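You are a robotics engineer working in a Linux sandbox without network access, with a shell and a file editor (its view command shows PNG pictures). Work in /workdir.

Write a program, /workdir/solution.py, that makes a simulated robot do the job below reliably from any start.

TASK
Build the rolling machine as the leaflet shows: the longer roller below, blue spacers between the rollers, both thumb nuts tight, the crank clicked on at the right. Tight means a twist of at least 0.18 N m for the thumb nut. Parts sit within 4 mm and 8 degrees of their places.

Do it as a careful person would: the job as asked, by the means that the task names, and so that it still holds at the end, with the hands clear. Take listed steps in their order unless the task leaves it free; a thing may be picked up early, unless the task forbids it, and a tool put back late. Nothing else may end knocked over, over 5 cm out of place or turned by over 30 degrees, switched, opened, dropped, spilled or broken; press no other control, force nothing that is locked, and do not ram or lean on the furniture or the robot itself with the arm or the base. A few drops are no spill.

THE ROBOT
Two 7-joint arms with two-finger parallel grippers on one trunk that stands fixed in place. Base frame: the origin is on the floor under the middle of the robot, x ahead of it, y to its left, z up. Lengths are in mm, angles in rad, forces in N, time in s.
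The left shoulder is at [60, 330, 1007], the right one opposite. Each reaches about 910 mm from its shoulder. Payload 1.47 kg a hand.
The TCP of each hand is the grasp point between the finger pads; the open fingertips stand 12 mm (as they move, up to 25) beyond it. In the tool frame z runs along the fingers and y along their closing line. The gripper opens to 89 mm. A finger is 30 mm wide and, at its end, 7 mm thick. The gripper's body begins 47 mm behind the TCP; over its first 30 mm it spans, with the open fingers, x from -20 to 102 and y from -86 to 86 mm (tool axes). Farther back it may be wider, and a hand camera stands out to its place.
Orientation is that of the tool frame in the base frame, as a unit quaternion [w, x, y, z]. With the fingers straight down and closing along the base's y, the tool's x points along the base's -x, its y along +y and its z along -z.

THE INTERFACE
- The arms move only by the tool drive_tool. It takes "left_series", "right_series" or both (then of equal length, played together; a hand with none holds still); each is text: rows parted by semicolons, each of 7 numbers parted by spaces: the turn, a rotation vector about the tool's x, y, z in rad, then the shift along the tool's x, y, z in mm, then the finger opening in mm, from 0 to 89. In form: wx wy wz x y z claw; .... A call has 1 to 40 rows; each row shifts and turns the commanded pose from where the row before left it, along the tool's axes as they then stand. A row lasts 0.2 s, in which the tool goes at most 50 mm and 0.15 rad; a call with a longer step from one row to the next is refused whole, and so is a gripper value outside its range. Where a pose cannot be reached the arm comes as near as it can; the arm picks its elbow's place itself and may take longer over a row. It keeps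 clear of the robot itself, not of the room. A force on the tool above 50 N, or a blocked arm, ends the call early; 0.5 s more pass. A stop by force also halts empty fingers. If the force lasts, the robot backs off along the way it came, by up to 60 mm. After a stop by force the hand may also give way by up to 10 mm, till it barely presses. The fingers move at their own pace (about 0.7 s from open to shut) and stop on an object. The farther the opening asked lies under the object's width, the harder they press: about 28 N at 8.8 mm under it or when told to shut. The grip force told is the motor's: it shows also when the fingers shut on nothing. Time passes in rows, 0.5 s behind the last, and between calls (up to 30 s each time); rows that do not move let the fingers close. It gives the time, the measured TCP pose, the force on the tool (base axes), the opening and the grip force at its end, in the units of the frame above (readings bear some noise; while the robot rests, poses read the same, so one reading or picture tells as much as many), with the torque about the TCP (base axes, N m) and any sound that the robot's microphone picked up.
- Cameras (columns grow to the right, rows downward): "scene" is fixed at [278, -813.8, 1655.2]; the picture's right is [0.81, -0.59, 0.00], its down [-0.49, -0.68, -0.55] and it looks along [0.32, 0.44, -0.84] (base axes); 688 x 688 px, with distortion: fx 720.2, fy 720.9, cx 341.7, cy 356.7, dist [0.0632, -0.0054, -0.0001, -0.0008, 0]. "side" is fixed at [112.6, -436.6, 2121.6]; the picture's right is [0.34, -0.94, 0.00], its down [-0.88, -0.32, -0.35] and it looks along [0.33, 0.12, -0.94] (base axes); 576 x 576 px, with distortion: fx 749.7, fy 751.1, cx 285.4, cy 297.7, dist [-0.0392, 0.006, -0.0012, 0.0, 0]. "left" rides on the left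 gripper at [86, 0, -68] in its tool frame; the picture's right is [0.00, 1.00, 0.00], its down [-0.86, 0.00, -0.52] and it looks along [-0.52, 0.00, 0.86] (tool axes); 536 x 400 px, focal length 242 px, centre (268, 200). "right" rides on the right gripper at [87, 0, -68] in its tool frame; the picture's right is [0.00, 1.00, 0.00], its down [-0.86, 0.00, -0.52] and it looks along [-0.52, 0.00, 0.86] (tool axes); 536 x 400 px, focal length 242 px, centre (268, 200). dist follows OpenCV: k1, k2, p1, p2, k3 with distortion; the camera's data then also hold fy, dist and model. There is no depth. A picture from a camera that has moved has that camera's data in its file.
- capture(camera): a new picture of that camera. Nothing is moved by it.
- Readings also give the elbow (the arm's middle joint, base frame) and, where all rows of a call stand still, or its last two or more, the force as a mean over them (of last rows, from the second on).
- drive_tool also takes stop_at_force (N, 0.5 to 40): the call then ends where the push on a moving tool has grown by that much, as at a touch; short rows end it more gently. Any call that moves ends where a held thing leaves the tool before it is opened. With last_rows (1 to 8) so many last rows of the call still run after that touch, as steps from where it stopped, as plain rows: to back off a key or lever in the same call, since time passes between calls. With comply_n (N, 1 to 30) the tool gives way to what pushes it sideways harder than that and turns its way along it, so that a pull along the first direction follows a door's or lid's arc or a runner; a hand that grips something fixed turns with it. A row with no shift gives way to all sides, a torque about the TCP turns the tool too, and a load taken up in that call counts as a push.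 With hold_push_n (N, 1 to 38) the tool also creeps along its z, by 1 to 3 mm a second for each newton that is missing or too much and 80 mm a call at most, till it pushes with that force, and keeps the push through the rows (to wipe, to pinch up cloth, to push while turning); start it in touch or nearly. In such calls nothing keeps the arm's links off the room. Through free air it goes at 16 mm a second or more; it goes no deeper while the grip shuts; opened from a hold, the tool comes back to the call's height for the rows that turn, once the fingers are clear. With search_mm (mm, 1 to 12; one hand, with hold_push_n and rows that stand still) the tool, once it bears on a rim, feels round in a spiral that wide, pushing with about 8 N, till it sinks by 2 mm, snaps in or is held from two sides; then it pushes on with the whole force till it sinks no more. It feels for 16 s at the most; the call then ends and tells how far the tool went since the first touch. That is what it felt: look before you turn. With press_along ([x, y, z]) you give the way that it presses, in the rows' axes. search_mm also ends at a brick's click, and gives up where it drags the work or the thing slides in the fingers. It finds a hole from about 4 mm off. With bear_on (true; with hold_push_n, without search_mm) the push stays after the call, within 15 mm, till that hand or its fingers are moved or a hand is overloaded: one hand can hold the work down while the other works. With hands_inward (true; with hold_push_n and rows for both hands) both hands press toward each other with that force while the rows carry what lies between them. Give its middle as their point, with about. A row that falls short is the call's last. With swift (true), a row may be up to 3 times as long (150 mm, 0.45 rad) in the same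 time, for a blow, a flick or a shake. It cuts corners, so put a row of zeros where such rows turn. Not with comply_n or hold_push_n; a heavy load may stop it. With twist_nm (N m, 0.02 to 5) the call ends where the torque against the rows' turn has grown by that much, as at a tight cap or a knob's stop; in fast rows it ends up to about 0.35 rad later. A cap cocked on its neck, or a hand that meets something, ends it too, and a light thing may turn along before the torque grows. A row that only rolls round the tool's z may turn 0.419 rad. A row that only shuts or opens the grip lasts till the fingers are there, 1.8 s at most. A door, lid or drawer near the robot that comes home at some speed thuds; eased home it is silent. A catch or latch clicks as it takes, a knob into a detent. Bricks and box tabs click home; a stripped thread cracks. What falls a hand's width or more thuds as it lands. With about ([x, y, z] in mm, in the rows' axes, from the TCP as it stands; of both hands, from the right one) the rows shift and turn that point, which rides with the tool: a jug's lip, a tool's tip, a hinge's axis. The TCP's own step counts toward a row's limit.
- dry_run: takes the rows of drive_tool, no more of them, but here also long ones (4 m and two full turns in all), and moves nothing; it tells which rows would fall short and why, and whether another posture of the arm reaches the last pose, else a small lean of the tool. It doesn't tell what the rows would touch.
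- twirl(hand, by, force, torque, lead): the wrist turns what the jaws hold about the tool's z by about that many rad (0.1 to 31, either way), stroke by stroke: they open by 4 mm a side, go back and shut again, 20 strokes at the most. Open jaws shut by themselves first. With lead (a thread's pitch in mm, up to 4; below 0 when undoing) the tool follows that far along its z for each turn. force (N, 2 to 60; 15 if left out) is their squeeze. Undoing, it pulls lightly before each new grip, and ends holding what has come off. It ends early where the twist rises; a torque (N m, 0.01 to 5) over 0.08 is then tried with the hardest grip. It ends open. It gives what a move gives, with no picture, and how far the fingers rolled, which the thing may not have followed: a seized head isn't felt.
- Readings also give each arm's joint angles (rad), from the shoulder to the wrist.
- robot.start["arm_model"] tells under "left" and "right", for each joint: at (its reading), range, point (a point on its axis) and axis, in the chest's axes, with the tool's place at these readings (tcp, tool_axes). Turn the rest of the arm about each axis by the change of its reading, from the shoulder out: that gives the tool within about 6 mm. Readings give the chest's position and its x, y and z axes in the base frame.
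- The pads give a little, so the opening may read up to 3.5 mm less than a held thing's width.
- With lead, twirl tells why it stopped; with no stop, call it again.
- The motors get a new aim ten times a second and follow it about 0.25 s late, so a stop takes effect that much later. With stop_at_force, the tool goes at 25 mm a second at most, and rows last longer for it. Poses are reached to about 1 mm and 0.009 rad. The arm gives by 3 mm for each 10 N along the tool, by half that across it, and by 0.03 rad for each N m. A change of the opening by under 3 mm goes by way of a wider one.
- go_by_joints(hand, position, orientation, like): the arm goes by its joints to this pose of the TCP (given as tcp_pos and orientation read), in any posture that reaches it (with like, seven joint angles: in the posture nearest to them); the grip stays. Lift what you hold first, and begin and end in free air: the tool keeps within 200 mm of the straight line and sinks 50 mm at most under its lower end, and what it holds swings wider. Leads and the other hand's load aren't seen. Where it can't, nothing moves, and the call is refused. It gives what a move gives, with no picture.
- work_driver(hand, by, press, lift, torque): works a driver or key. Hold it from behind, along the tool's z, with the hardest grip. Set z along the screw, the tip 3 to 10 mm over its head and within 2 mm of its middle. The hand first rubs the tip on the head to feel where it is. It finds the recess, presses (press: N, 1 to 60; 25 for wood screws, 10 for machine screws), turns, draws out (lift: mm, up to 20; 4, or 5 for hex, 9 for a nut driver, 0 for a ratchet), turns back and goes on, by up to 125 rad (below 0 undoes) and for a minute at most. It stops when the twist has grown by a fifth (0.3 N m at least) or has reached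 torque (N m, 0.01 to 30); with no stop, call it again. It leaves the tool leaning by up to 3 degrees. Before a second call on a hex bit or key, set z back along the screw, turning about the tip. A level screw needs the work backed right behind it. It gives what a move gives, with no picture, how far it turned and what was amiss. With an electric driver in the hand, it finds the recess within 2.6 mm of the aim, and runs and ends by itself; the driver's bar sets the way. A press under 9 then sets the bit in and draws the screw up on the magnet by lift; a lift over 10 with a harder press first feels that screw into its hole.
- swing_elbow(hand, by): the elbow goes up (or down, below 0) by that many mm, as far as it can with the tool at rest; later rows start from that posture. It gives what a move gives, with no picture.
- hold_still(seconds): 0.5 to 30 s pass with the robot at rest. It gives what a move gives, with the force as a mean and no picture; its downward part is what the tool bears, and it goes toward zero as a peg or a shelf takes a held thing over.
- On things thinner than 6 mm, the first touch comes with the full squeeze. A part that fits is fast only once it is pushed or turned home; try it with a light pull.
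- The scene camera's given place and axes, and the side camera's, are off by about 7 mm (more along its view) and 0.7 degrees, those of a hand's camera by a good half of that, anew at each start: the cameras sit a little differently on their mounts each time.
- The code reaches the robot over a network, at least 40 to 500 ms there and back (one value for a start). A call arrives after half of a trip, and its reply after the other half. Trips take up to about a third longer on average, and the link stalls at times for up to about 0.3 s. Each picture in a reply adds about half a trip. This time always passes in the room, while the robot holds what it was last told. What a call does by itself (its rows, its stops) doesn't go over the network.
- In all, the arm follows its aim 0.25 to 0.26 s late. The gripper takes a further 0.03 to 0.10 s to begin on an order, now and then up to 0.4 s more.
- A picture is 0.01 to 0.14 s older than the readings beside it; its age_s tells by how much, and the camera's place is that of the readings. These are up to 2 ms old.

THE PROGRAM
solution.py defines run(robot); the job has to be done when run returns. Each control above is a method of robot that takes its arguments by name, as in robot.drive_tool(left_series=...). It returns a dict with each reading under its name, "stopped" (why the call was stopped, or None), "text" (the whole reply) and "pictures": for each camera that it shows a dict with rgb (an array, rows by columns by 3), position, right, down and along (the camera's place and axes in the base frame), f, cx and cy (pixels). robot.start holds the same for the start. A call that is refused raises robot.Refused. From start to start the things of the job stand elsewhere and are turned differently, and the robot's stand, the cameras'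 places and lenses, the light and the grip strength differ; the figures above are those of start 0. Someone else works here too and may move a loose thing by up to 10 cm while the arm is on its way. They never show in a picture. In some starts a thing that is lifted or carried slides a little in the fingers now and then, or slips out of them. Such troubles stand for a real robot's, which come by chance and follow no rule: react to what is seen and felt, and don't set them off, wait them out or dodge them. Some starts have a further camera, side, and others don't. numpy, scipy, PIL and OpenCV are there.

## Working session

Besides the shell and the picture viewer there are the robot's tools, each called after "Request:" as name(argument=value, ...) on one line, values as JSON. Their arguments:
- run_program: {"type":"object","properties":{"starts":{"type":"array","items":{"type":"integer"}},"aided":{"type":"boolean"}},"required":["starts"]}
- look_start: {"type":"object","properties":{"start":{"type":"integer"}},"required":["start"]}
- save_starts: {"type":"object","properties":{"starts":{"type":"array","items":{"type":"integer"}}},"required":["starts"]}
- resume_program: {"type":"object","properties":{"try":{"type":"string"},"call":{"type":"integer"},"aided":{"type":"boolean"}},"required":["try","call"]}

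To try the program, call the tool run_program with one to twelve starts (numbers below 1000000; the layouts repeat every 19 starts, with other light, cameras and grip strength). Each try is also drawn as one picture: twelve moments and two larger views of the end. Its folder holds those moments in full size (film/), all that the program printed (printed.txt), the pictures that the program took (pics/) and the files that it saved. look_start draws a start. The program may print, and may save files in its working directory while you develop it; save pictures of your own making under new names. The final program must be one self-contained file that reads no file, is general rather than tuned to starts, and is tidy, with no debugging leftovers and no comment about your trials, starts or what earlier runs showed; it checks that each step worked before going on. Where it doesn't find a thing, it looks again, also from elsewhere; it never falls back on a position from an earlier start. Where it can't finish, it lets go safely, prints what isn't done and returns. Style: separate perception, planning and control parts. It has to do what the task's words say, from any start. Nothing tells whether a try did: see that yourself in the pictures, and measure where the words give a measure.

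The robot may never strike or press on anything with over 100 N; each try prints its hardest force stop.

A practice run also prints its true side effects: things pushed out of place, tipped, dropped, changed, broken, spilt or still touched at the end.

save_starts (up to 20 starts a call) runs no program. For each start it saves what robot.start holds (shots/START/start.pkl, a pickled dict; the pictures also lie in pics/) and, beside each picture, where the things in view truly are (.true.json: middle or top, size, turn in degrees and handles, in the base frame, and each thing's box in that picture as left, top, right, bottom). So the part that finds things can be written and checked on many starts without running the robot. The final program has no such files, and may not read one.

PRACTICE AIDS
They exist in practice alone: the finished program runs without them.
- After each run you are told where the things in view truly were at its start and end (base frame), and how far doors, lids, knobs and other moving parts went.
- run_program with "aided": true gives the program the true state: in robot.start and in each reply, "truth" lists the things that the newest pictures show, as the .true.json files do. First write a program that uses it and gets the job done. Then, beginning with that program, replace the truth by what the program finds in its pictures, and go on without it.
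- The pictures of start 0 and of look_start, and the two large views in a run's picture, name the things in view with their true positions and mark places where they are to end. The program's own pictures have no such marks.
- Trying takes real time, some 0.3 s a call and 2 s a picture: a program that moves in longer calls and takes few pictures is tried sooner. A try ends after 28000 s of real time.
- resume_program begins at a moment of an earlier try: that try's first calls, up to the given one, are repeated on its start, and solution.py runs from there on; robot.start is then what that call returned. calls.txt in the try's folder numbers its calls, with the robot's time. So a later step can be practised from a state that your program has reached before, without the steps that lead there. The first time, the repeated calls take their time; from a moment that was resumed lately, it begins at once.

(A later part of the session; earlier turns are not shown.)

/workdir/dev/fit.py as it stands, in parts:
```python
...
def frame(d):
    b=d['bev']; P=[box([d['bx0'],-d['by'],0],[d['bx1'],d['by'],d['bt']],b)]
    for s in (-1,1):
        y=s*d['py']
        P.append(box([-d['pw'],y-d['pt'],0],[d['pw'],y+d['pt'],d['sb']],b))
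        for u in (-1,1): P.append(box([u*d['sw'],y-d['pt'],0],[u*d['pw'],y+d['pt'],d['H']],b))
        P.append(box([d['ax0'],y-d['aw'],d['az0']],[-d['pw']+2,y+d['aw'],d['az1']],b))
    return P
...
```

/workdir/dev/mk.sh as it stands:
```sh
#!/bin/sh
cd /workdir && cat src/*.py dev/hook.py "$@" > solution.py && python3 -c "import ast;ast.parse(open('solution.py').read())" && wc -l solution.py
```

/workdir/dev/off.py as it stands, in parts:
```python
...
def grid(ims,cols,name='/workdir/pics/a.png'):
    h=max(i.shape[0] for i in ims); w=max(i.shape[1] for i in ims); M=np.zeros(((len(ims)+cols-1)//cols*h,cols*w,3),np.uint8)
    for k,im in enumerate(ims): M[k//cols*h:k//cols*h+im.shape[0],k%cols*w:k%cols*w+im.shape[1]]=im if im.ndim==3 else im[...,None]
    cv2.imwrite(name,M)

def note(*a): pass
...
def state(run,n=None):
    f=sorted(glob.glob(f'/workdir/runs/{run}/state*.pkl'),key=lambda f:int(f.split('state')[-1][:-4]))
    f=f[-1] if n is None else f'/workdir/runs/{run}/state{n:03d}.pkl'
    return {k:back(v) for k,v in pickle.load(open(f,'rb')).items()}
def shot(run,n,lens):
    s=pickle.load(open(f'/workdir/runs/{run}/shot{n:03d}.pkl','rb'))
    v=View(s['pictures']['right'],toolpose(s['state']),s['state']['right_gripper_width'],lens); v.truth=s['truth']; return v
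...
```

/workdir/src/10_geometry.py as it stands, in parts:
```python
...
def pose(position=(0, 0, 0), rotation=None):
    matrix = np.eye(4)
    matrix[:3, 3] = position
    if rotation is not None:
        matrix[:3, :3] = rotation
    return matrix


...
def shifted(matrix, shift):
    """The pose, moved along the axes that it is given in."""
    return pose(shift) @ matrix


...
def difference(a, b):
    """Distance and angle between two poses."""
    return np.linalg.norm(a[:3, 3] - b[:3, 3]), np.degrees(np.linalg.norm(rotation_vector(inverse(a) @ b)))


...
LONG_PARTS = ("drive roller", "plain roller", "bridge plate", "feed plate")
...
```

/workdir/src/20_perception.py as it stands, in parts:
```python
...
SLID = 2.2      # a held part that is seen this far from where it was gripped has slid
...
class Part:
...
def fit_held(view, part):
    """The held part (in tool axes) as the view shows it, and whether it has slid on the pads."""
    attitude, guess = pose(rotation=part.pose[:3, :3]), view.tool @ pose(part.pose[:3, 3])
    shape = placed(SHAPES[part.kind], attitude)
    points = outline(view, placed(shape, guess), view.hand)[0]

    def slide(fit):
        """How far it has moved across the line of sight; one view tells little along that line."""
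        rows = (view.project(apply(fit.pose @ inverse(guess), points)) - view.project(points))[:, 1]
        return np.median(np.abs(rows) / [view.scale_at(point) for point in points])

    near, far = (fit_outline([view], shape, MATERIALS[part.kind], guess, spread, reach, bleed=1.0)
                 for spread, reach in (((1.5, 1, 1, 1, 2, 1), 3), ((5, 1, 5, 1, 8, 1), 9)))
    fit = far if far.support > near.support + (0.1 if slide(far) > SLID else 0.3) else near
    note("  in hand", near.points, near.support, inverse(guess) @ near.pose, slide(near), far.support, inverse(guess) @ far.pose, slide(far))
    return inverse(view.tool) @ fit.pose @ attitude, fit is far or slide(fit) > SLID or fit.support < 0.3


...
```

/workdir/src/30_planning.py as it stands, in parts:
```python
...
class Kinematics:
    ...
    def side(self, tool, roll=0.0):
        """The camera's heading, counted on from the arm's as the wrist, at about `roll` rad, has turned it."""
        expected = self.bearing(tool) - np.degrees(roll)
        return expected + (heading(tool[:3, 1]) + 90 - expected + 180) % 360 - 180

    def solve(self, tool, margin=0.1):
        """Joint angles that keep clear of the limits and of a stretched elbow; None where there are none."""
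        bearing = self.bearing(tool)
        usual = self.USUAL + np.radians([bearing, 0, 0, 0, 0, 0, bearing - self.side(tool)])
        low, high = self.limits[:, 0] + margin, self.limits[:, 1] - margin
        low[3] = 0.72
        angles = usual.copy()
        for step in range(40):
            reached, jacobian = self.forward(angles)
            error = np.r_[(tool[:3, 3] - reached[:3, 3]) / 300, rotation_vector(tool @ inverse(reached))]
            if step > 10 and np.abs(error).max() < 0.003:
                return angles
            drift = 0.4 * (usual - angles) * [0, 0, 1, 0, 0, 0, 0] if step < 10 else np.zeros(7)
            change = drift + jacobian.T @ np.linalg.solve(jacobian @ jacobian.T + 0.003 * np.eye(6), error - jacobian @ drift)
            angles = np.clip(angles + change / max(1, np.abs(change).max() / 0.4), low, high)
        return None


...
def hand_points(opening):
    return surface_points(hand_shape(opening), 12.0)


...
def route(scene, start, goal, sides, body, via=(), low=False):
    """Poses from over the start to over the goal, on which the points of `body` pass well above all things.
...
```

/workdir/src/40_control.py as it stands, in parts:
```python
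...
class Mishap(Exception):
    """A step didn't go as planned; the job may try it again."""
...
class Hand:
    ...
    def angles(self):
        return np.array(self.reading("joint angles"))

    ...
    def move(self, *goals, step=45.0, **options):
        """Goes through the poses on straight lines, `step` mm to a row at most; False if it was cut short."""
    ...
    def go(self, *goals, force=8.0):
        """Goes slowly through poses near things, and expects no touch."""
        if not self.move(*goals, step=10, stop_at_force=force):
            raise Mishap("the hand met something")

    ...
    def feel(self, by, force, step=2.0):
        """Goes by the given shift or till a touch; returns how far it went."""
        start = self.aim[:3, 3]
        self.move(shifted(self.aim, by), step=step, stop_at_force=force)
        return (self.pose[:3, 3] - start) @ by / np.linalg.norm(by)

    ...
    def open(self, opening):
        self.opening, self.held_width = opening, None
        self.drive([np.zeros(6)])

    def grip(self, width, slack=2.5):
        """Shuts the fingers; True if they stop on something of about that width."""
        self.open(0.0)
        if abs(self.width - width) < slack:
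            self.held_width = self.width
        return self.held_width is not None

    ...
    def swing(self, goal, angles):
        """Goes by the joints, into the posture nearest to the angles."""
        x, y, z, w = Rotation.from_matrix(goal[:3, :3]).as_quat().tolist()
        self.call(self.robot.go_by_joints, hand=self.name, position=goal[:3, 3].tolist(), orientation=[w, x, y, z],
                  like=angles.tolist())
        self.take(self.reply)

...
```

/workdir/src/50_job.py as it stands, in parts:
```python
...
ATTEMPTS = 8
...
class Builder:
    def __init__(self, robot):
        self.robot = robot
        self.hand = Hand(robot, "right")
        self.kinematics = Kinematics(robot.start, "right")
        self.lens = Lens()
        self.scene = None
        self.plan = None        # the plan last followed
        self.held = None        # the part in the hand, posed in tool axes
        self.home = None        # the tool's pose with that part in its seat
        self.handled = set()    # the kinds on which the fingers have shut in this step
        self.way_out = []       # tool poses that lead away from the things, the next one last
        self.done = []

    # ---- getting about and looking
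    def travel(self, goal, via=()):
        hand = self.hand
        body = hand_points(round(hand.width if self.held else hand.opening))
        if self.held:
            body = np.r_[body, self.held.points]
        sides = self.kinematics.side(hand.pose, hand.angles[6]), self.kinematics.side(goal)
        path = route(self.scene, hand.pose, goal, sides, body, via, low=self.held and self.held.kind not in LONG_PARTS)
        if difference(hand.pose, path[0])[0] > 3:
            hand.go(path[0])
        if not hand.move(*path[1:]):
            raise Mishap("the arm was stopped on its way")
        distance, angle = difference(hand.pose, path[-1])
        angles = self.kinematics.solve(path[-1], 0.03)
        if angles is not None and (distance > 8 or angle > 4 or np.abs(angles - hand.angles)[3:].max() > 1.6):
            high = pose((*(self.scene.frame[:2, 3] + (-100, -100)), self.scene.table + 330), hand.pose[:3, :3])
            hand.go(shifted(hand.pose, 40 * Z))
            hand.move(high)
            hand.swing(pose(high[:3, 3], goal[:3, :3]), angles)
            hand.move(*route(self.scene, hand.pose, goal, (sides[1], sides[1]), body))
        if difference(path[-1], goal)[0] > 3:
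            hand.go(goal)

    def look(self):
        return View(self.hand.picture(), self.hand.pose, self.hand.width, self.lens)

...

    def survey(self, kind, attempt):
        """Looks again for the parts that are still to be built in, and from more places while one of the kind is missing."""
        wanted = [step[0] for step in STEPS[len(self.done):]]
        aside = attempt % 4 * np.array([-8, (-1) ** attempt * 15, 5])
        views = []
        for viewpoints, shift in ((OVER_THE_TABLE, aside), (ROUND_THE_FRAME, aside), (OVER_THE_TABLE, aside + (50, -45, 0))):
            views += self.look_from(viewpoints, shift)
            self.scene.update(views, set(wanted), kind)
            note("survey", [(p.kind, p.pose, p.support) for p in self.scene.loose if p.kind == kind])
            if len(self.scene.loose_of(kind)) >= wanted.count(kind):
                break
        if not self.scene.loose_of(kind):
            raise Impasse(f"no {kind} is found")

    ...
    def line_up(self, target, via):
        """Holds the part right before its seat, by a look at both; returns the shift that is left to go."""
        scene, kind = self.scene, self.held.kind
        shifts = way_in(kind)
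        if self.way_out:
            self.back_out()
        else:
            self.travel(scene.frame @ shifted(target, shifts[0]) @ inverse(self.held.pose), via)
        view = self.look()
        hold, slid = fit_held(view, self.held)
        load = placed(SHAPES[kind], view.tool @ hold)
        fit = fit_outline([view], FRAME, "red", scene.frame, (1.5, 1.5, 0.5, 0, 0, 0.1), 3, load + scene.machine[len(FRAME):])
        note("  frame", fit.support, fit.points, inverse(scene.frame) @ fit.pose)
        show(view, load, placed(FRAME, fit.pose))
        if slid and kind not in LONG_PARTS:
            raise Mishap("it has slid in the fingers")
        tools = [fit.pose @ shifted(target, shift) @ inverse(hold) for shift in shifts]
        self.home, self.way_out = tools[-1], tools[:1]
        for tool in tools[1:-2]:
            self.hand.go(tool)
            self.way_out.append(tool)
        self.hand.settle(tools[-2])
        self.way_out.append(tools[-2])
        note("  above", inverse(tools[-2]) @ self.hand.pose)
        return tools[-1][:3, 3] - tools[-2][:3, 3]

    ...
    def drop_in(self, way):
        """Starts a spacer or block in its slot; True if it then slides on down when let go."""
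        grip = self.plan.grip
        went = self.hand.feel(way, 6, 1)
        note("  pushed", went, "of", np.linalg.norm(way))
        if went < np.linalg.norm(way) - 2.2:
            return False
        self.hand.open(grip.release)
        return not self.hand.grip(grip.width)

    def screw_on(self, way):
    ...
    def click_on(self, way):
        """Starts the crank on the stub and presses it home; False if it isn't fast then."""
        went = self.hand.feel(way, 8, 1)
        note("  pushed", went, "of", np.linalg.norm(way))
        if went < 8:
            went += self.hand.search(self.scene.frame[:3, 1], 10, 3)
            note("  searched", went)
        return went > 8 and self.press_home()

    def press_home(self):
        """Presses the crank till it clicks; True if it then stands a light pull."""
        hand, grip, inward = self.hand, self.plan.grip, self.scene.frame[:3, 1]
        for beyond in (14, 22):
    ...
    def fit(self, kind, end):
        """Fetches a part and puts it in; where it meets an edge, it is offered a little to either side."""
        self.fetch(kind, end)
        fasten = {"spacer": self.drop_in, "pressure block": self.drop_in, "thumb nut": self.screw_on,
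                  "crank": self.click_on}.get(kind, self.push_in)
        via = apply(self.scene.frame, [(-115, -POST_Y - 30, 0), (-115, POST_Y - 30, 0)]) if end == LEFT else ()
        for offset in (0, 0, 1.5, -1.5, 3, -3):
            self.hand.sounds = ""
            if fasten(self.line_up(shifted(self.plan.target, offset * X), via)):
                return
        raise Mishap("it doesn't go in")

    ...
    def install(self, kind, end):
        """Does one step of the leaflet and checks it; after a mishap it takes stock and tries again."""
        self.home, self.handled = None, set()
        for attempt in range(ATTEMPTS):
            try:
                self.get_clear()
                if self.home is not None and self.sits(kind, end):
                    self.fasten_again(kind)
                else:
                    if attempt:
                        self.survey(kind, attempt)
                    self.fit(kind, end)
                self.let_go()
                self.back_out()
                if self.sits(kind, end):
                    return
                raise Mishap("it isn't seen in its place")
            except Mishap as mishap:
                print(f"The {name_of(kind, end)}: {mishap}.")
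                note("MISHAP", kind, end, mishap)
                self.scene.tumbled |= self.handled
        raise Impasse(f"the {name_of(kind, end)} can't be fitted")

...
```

```bash
cd /workdir; sed -n '/STEP (pressure block -1/,/STEP (bridge/p' runs/014_start24/log.txt | grep -E "SHOW|SHOT|in hand" | paste -s | cut -c1-1500; for r in runs/01[34]_*; do echo $r; grep -E "STEP|in hand|pushed" $r/log.txt | awk '/STEP/{k=$2} /in hand/{h=$0} /pushed/{if(k~/spacer|pressure/){split(h,a,"<\\[");split(a[2],b,"\\]"); printf "   %s [%s] %s;", k,b[1],$2}}'; echo; done
```

```text
      #186 SHOT 45	    SHOW 23	      #188 SHOT 46	    SHOW 24	      #199 SHOT 47	  in hand 24 0.88 <[ 1.9 -0.   0.9] [ 0.  -0.5  0. ]> 2.14 0.88 <[ 1.9 -0.   1.3] [-0.1  1.   0. ]> 2.22	    SHOW 25	      #207 SHOT 48	  in hand 24 0.96 <[1.8 0.2 0.9] [-0.  -0.4  0.1]> 1.96 0.92 <[1.6 0.3 1.2] [-0.1  0.4  0.2]> 2.00	    SHOW 26	      #215 SHOT 49	  in hand 25 0.92 <[ 2.1 -0.1  1.1] [-0.  -0.5 -0. ]> 2.36 0.92 <[ 0.9 -0.1  2.3] [-0.  -0.7  0. ]> 2.22	    SHOW 27	      #226 SHOT 50	    SHOW 28	      #228 SHOT 51	      #230 SHOT 52	      #232 SHOT 53	      #234 SHOT 54	      #236 SHOT 55	      #238 SHOT 56	      #240 SHOT 57	      #242 SHOT 58	    SHOW 29	      #244 SHOT 59	    SHOW 30	      #254 SHOT 60	  in hand 23 0.91 <[1.5 0.2 0.7] [ 0.1 -0.4 -0. ]> 1.71 0.91 <[1.1 0.2 1.1] [ 0.1 -0.7 -0.1]> 1.72	    SHOW 31	      #262 SHOT 61	  in hand 24 0.96 <[1.7 0.2 0.8] [ 0.1 -0.7 -0.1]> 1.89 0.96 <[1.5 0.3 0.9] [ 0.2 -1.9 -0.1]> 1.96	    SHOW 32	      #270 SHOT 62	  in hand 25 0.96 <[1.9 0.5 0.9] [ 0.1 -0.5 -0. ]> 2.09 0.96 <[1.4 0.6 1.4] [ 0.1 -0.5  0. ]> 2.12	    SHOW 33	      #278 SHOT 63	  in hand 25 0.88 <[1.7 0.3 0.9] [ 0.1 -0.6 -0.1]> 1.99 0.92 <[0.8 0.4 1.8] [ 0.1 -1.2 -0.1]> 2.00	    SHOW 34	      #288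 SHOT 64	    SHOW 35
runs/013_start10
   (spacer [0.5 0.5 0.4] 7.13;   (spacer [-1.   0.8 -0.2] 7.37;   (pressure [-1.1  0.9 -0.3] 7.75;   (pressure [-1.1  0.2 -0.1] 7.89;
runs/013_start15
   (spacer [0.2 0.3 0.3] 5.52;   (spacer [0.4 1.1 0.3] 5.77;   (pressure [0.2 0.6 0.1] 7.03;   (pressure [-0.2  1.3  0.1] 9.11;
runs/013_start16
   (spacer [0.3 0.2 0.3] 5.75;
runs/013_start17
   (spacer [0.3 0.7 0.5] 7.50;   (spacer [-0.2  1.   0.1] 2.84;   (spacer [0.3 1.  0.4] 6.42;   (pressure [-0.4 -0.7  0.1] 3.60;   (pressure [-0.  -1.1  0.3] 6.99;   (pressure [-0.3 -0.1  0.2] 7.66;
runs/013_start18
   (spacer [-0.3  0.4  0. ] 6.67;   (spacer [-1.7  0.6 -0.5] 6.57;   (pressure [-1.8  1.5 -0.5] 7.11;   (pressure [-0.4  0.3 -0.1] 8.39;
runs/013_start7
   (spacer [0.  0.7 0.2] 7.08;   (spacer [ 0.1 -0.   0.3] 3.13;   (spacer [-0.2 -0.2  0.2] 6.37;   (pressure [-0.   1.5  0.2] 8.79;   (pressure [-0.3  1.   0. ] 3.97;   (pressure [-0.1  0.8  0.1] 6.89;
runs/014_start16
   (spacer [-0.1  1.1  0.1] 7.05;   (spacer [0.9 0.1 0.5] 6.89;   (pressure [ 1.1 -0.7  0.4] 8.26;   (pressure [ 0.8 -0.8  0.3] 8.00;
runs/014_start17
   (spacer [-0.1  0.6  0.2] 6.42;   (spacer [0.9 0.4 0.7] 3.74;   (spacer [0.9 1.1 0.6] 7.13;   (pressure [-0.1  1.6  0.1] 8.19;   (pressure [-0.   0.   0.3] 7.41;
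runs/014_start19
   (spacer [ 0.4 -0.6  0.4] 6.21;   (spacer [-0.3 -0.4  0.1] 3.80;   (spacer [-0.5 -0.3 -0. ] 6.45;   (pressure [ 0.3 -0.8  0.1] 7.47;   (pressure [ 0.2 -1.1  0.3] 6.51;
runs/014_start20
   (spacer [ 0.5 -0.2  0.4] 3.58;   (spacer [ 0.4 -0.   0.4] 6.35;   (spacer [ 0.1 -0.   0.3] 8.81;   (pressure [0.7 0.  0.3] 7.19;   (pressure [0.3 1.  0.2] 3.55;   (pressure [0.6 1.1 0.4] 6.97;
runs/014_start21
   (spacer [-0.5  0.4  0.2] 6.31;   (spacer [-0.3 -0.4  0.2] 7.24;   (pressure [0.6 0.4 0.8] 7.25;   (pressure [0.4 0.7 0.3] 8.57;
runs/014_start22
   (spacer [-0.4  1.   0. ] 6.33;   (spacer [-0.4  1.4  0. ] 7.47;   (pressure [0.3 1.2 0.2] 8.51;   (pressure [0.4 0.8 0.2] 8.18;
runs/014_start23
   (spacer [0.6 1.3 0.3] 7.06;   (spacer [ 0.2 -0.6  0.3] 6.09;   (pressure [0.6 0.2 0.4] 8.65;   (pressure [ 0.6 -0.1  0.5] 8.01;
runs/014_start24
   (spacer [-0.2  0.2  0.2] 7.12;   (spacer [ 0.5 -0.   0.4] 6.48;   (pressure [-0.4  0.4  0. ] 7.32;   (pressure [ 1.9 -0.   0.9] 3.62;   (pressure [1.8 0.2 0.9] 4.92;   (pressure [1.5 0.2 0.7] 3.62;   (pressure [1.7 0.2 0.8] 4.68;   (pressure [1.9 0.5 0.9] 3.48;   (pressure [1.7 0.3 0.9] 8.84;
```

```bash
cd /workdir; cat > dev/t44.py <<'E'
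exec(open('/workdir/dev/off.py').read())
ims=[]
for run,ns in (('014_start24',(25,31,34)),):
  for n in ns:
    im=cv2.imread(f'/workdir/runs/{run}/show{n:03d}.jpg'); ims.append(cv2.resize(im[380:600,420:660],None,fx=2.5,fy=2.5,interpolation=cv2.INTER_CUBIC))
lens=state('014_start24')['lens']
for n in (47,60,46):
    v=shot('014_start24',n,lens); im=(255*(v.image[...,::-1]/255)**0.7).astype(np.uint8)
    print([ (t['centre'],t['yaw']) for t in v.truth if 'pressure' in t['name']], v.tool[:3,3])
    ims.append(cv2.resize(im[190:300,210:330] if n!=46 else im[120:230,210:330],None,fx=5,fy=5,interpolation=cv2.INTER_CUBIC))
grid(ims,3)
E
python3 dev/t44.py; sed -n '/STEP (pressure block -1/,/STEP (bridge/p' runs/014_start24/log.txt | grep -B1 -E "pushed" | cut -c1-200
```

```text
[([612.0, -383.0, 900.0], -90.0), ([610.0, -217.0, 857.0], -90.0)] [ 610.7 -382.9  921. ]
[([613.0, -383.0, 899.0], -90.0), ([610.0, -217.0, 857.0], -90.0)] [ 611.4 -383.3  920.5]
[([759.0, -374.0, 749.0], 61.0), ([610.0, -217.0, 857.0], -90.0)] [ 760.8 -374.2  802.2]
      #204 drive_tool 9 {'stop_at_force': 6} t 446.00 (609.20 -382.10 895.90) F (-1.20 0.60 -0.20) M (0.01 0.03 0.01) w 14.20 23.80 q [ 0.4  0.4 -0.6  1.8  0.3  1.  -0.3] stopped in row 9 (right hand)
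  pushed 3.62 of 8.00
--
      #212 drive_tool 9 {'stop_at_force': 6} t 458.40 (608.70 -382.00 895.00) F (-1.20 -0.60 -0.50) M (-0.01 0.03 0.00) w 14.20 23.80 q [ 0.4  0.4 -0.6  1.8  0.2  1.  -0.3] stopped in row 9 (right han
  pushed 4.92 of 8.00
--
      #259 drive_tool 9 {'stop_at_force': 6} t 571.50 (609.80 -383.00 895.90) F (-0.90 -0.10 0.10) M (-0.02 0.01 0.01) w 14.10 23.80 q [ 0.3  0.4 -0.4  1.8  0.2  1.  -0.2] stopped in row 8 (right hand
  pushed 3.62 of 8.00
--
      #267 drive_tool 9 {'stop_at_force': 6} t 583.40 (609.20 -382.90 894.90) F (-1.50 0.60 -0.10) M (-0.02 0.02 -0.04) w 14.10 23.90 q [ 0.3  0.4 -0.4  1.8  0.2  1.  -0.2] stopped in row 9 (right han
  pushed 4.68 of 8.00
--
      #275 drive_tool 9 {'stop_at_force': 6} t 595.30 (609.60 -383.30 895.80) F (-0.20 0.30 -0.40) M (0.02 0.01 0.01) w 14.10 23.90 q [ 0.3  0.4 -0.4  1.8  0.2  1.  -0.2] stopped in row 9 (right hand)
  pushed 3.48 of 8.00
--
      #281 drive_tool 9 {'stop_at_force': 6} t 605.00 (608.00 -382.60 890.60) F (0.80 -2.00 0.30) M (-0.03 -0.02 -0.04) w 14.10 23.60 q [ 0.3  0.4 -0.4  1.8  0.2  1.  -0.2]  
  pushed 8.84 of 8.00
```

View /workdir/pics/a.png

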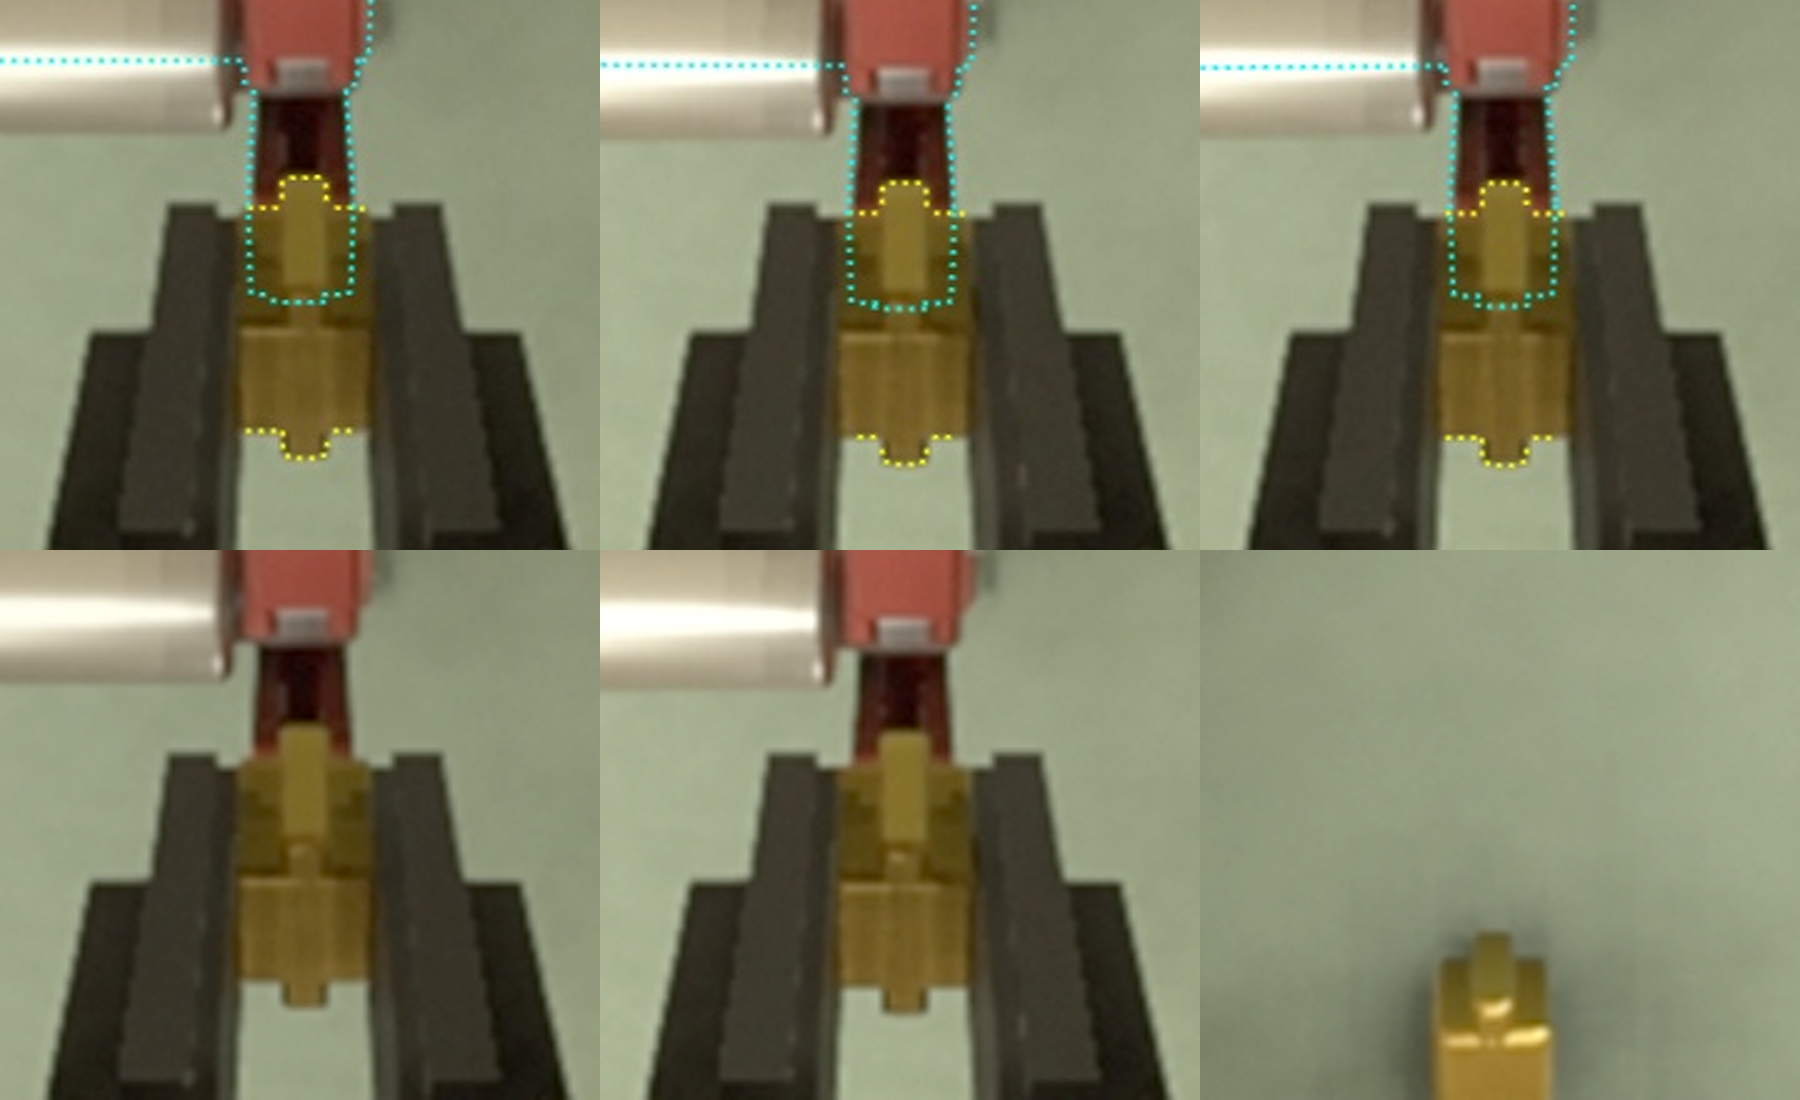

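```bash
cd /workdir; python3 - <<'E'
def sub(f,a,b):
    s=open(f).read(); assert s.count(a)==1,(f,a,s.count(a)); open(f,'w').write(s.replace(a,b))
j='src/50_job.py'; p='src/20_perception.py'
sub(j,'''        went = self.hand.feel(way, 6, 1)
        note("  pushed", went, "of", np.linalg.norm(way))
        if went < np.linalg.norm(way) - 2.2:
            return False
        self.hand.open(grip.release)
        return not self.hand.grip(grip.width)
''','''        went = self.hand.feel(way, 8, 1)
        note("  pushed", went, "of", np.linalg.norm(way))
        if went < np.linalg.norm(way) - 2.2:
            return False
        self.hand.open(grip.release)
        self.hand.go(shifted(self.home, 3 * Z))     # so that the fingers can't shut on the post
        if self.hand.grip(grip.width):
            raise Mishap("it sticks in the slot")
        return True
''')
sub(j,'"""Starts a spacer or block in its slot; True if it then slides on down when let go."""','"""Starts a spacer or block in its slot, and lets it slide on down; False if the slot isn\'t found."""')
sub(j,'for offset in (0, 0, 1.5, -1.5, 3, -3):','for offset in (0, 0, 1.2, -1.2, 2.4, -2.4):')
sub(p,'''"""The held part (in tool axes) as the view shows it, and whether it has slid on the pads."""''','''"""The held part (in tool axes) as the view shows it, and how far it has slid on the pads (infinite if in doubt)."""''')
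sub(p,'fit is far or slide(fit) > SLID or fit.support < 0.3','np.inf if fit is far or fit.support < 0.3 else slide(fit)')
sub(j,'hold, slid = fit_held(view, self.held)','hold, slide = fit_held(view, self.held)')
sub(j,'if slid and kind not in LONG_PARTS:','if kind not in LONG_PARTS and slide > SLID + 0.5 * self.attempt:')
sub(j,'''        for attempt in range(ATTEMPTS):
            try:''','''        for self.attempt in range(ATTEMPTS):
            try:''')
sub(j,'''                    if attempt:
                        self.survey(kind, attempt)''','''                    if self.attempt:
                        self.survey(kind)''')
sub(j,'def survey(self, kind, attempt):','def survey(self, kind):')
sub(j,'aside = attempt % 4 * np.array([-8, (-1) ** attempt * 15, 5])','aside = self.attempt % 4 * np.array([-8, (-1) ** self.attempt * 15, 5])')
sub(j,'''        self.way_out = []       # tool''','''        self.attempt = 0        # how often this step has gone wrong
        self.way_out = []       # tool''')
sub(j,'''        if angles is not None and (distance > 8 or angle > 4 or np.abs(angles - hand.angles)[3:].max() > 1.6):
            high = pose((*(self.scene.frame[:2, 3] + (-100, -100)), self.scene.table + 330), hand.pose[:3, :3])
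            hand.go(shifted(hand.pose, 40 * Z))
            hand.move(high)
            hand.swing(pose(high[:3, 3], goal[:3, :3]), angles)
            hand.move(*route(self.scene, hand.pose, goal, (sides[1], sides[1]), body))
        if difference(path[-1], goal)[0] > 3:
            hand.go(goal)
''','''        cramped = self.held is None and self.kinematics.cramped(hand.angles)
        if angles is not None and (distance > 8 or angle > 4 or cramped or np.abs(angles - hand.angles)[3:].max() > 1.6):
            self.change_posture(goal[:3, :3], angles)
            path = route(self.scene, hand.pose, goal, (sides[1], sides[1]), body)
            hand.move(*path)
        if difference(path[-1], goal)[0] > 3:
            hand.go(goal)

    def change_posture(self, axes, angles):
        """Swings the arm, high over the table, into the posture nearest to the joint angles."""
        high = self.scene.frame[:3, 3] + (-100, -100, 330)
        self.hand.go(shifted(self.hand.pose, 40 * Z))
        self.hand.move(pose(high, self.hand.pose[:3, :3]))
        self.hand.swing(pose(high, axes), angles)
''')
sub('src/30_planning.py','''    def solve(self''','''    def cramped(self, angles):
        """Whether the shoulder or the wrist has wound up near to its end."""
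        room = np.minimum(angles - self.limits[:, 0], self.limits[:, 1] - angles)
        return room[0] < 0.5 or room[6] < 0.05

    def solve(self''')
E
python3 - <<'E'
exec(open('/workdir/dev/off.py').read())
print(state('014_start20')['kinematics'].limits)
import re
for r in sorted(glob.glob('/workdir/runs/014*')):
    q=np.array([np.array(m.split(),float) for m in re.findall(r' q \[([^\]]*)\]',open(r+'/log.txt').read())][2:])
    print(r[-8:],q.min(0),q.max(0), open(r+'/log.txt').read().count('go_by_joints'))
E
```

```text
[[-3.05  3.05]
 [-2.02  2.06]
 [-3.05  3.05]
 [-0.05  3.16]
 [-3.05  3.05]
 [-1.66  3.11]
 [-3.05  3.05]]
_start16 [-2.5 -0.9 -2.7  1.5 -1.  -1.  -1.7] [2.2 0.8 2.5 2.9 1.  1.2 2.6] 1
_start17 [-3.  -1.3 -0.8  0.9 -0.6  0.2 -2.2] [0.6 1.4 2.3 2.6 1.3 1.6 2.7] 2
_start19 [-3.  -1.1 -0.7  0.8 -0.8 -0.7 -2.6] [0.6 1.2 2.7 2.6 1.3 1.7 3. ] 2
_start20 [-3.1 -1.3 -1.   0.8 -0.9 -0.8 -3.1] [0.6 0.9 2.6 2.6 1.4 1.6 2.7] 2
_start21 [-1.5 -1.1 -0.8  1.9 -0.6 -1.1 -2.9] [0.5 0.7 1.7 2.9 2.6 1.2 2.6] 2
_start22 [-3.  -1.3  0.1  1.3 -2.6 -0.9 -2.2] [-0.   0.9  2.4  2.8  1.4  1.9  2.7] 2
_start23 [-1.2 -0.3 -0.8  0.9 -0.7 -0.7 -1.5] [0.6 1.2 1.2 2.4 1.  1.6 3.1] 1
_start24 [-2.6 -1.2 -1.2  0.8 -0.6  0.2 -2.7] [0.7 1.2 2.5 2.6 1.3 1.5 3. ] 2
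```

```bash
cd /workdir; python3 - <<'E'
def sub(f,a,b):
    s=open(f).read(); assert s.count(a)==1,(f,a,s.count(a)); open(f,'w').write(s.replace(a,b))
j='src/50_job.py'
s=open(j).read()
a=s.index('    def travel(self'); b=s.index('    def look(self)')
s=s[:a]+'''    def pass_over(self, goal, via=()):
        """Goes above all things to over the goal; returns the pose that it was to get to."""
        hand = self.hand
        body = hand_points(round(hand.width if self.held else hand.opening))
        if self.held:
            body = np.r_[body, self.held.points]
        sides = self.kinematics.side(hand.pose, hand.angles[6]), self.kinematics.side(goal)
        path = route(self.scene, hand.pose, goal, sides, body, via, low=self.held and self.held.kind not in LONG_PARTS)
        if difference(hand.pose, path[0])[0] > 3:
            hand.go(path[0])
        if not hand.move(*path[1:]):
            raise Mishap("the arm was stopped on its way")
        return path[-1]

    def travel(self, goal, via=()):
        """Goes to the goal; an arm that has wound itself up is first swung, high over the table, into its usual posture."""
        hand = self.hand
        over = self.pass_over(goal, via)
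        distance, angle = difference(hand.pose, over)
        angles = self.kinematics.solve(over, 0.03)
        cramped = self.held is None and self.kinematics.cramped(hand.angles)
        if angles is not None and (distance > 8 or angle > 4 or cramped or np.abs(angles - hand.angles)[3:].max() > 1.6):
            high = self.scene.frame[:3, 3] + (-100, -100, 330)
            hand.go(shifted(hand.pose, max(self.scene.table + 200 - hand.pose[2, 3], 40) * Z))
            hand.move(pose(high, hand.pose[:3, :3]))
            hand.swing(pose(high, goal[:3, :3]), angles)
            over = self.pass_over(goal)
        if difference(over, goal)[0] > 3:
            hand.go(goal)

'''+s[b:]
open(j,'w').write(s)
E
dev/mk.sh
```

```text
1759 solution.py
```

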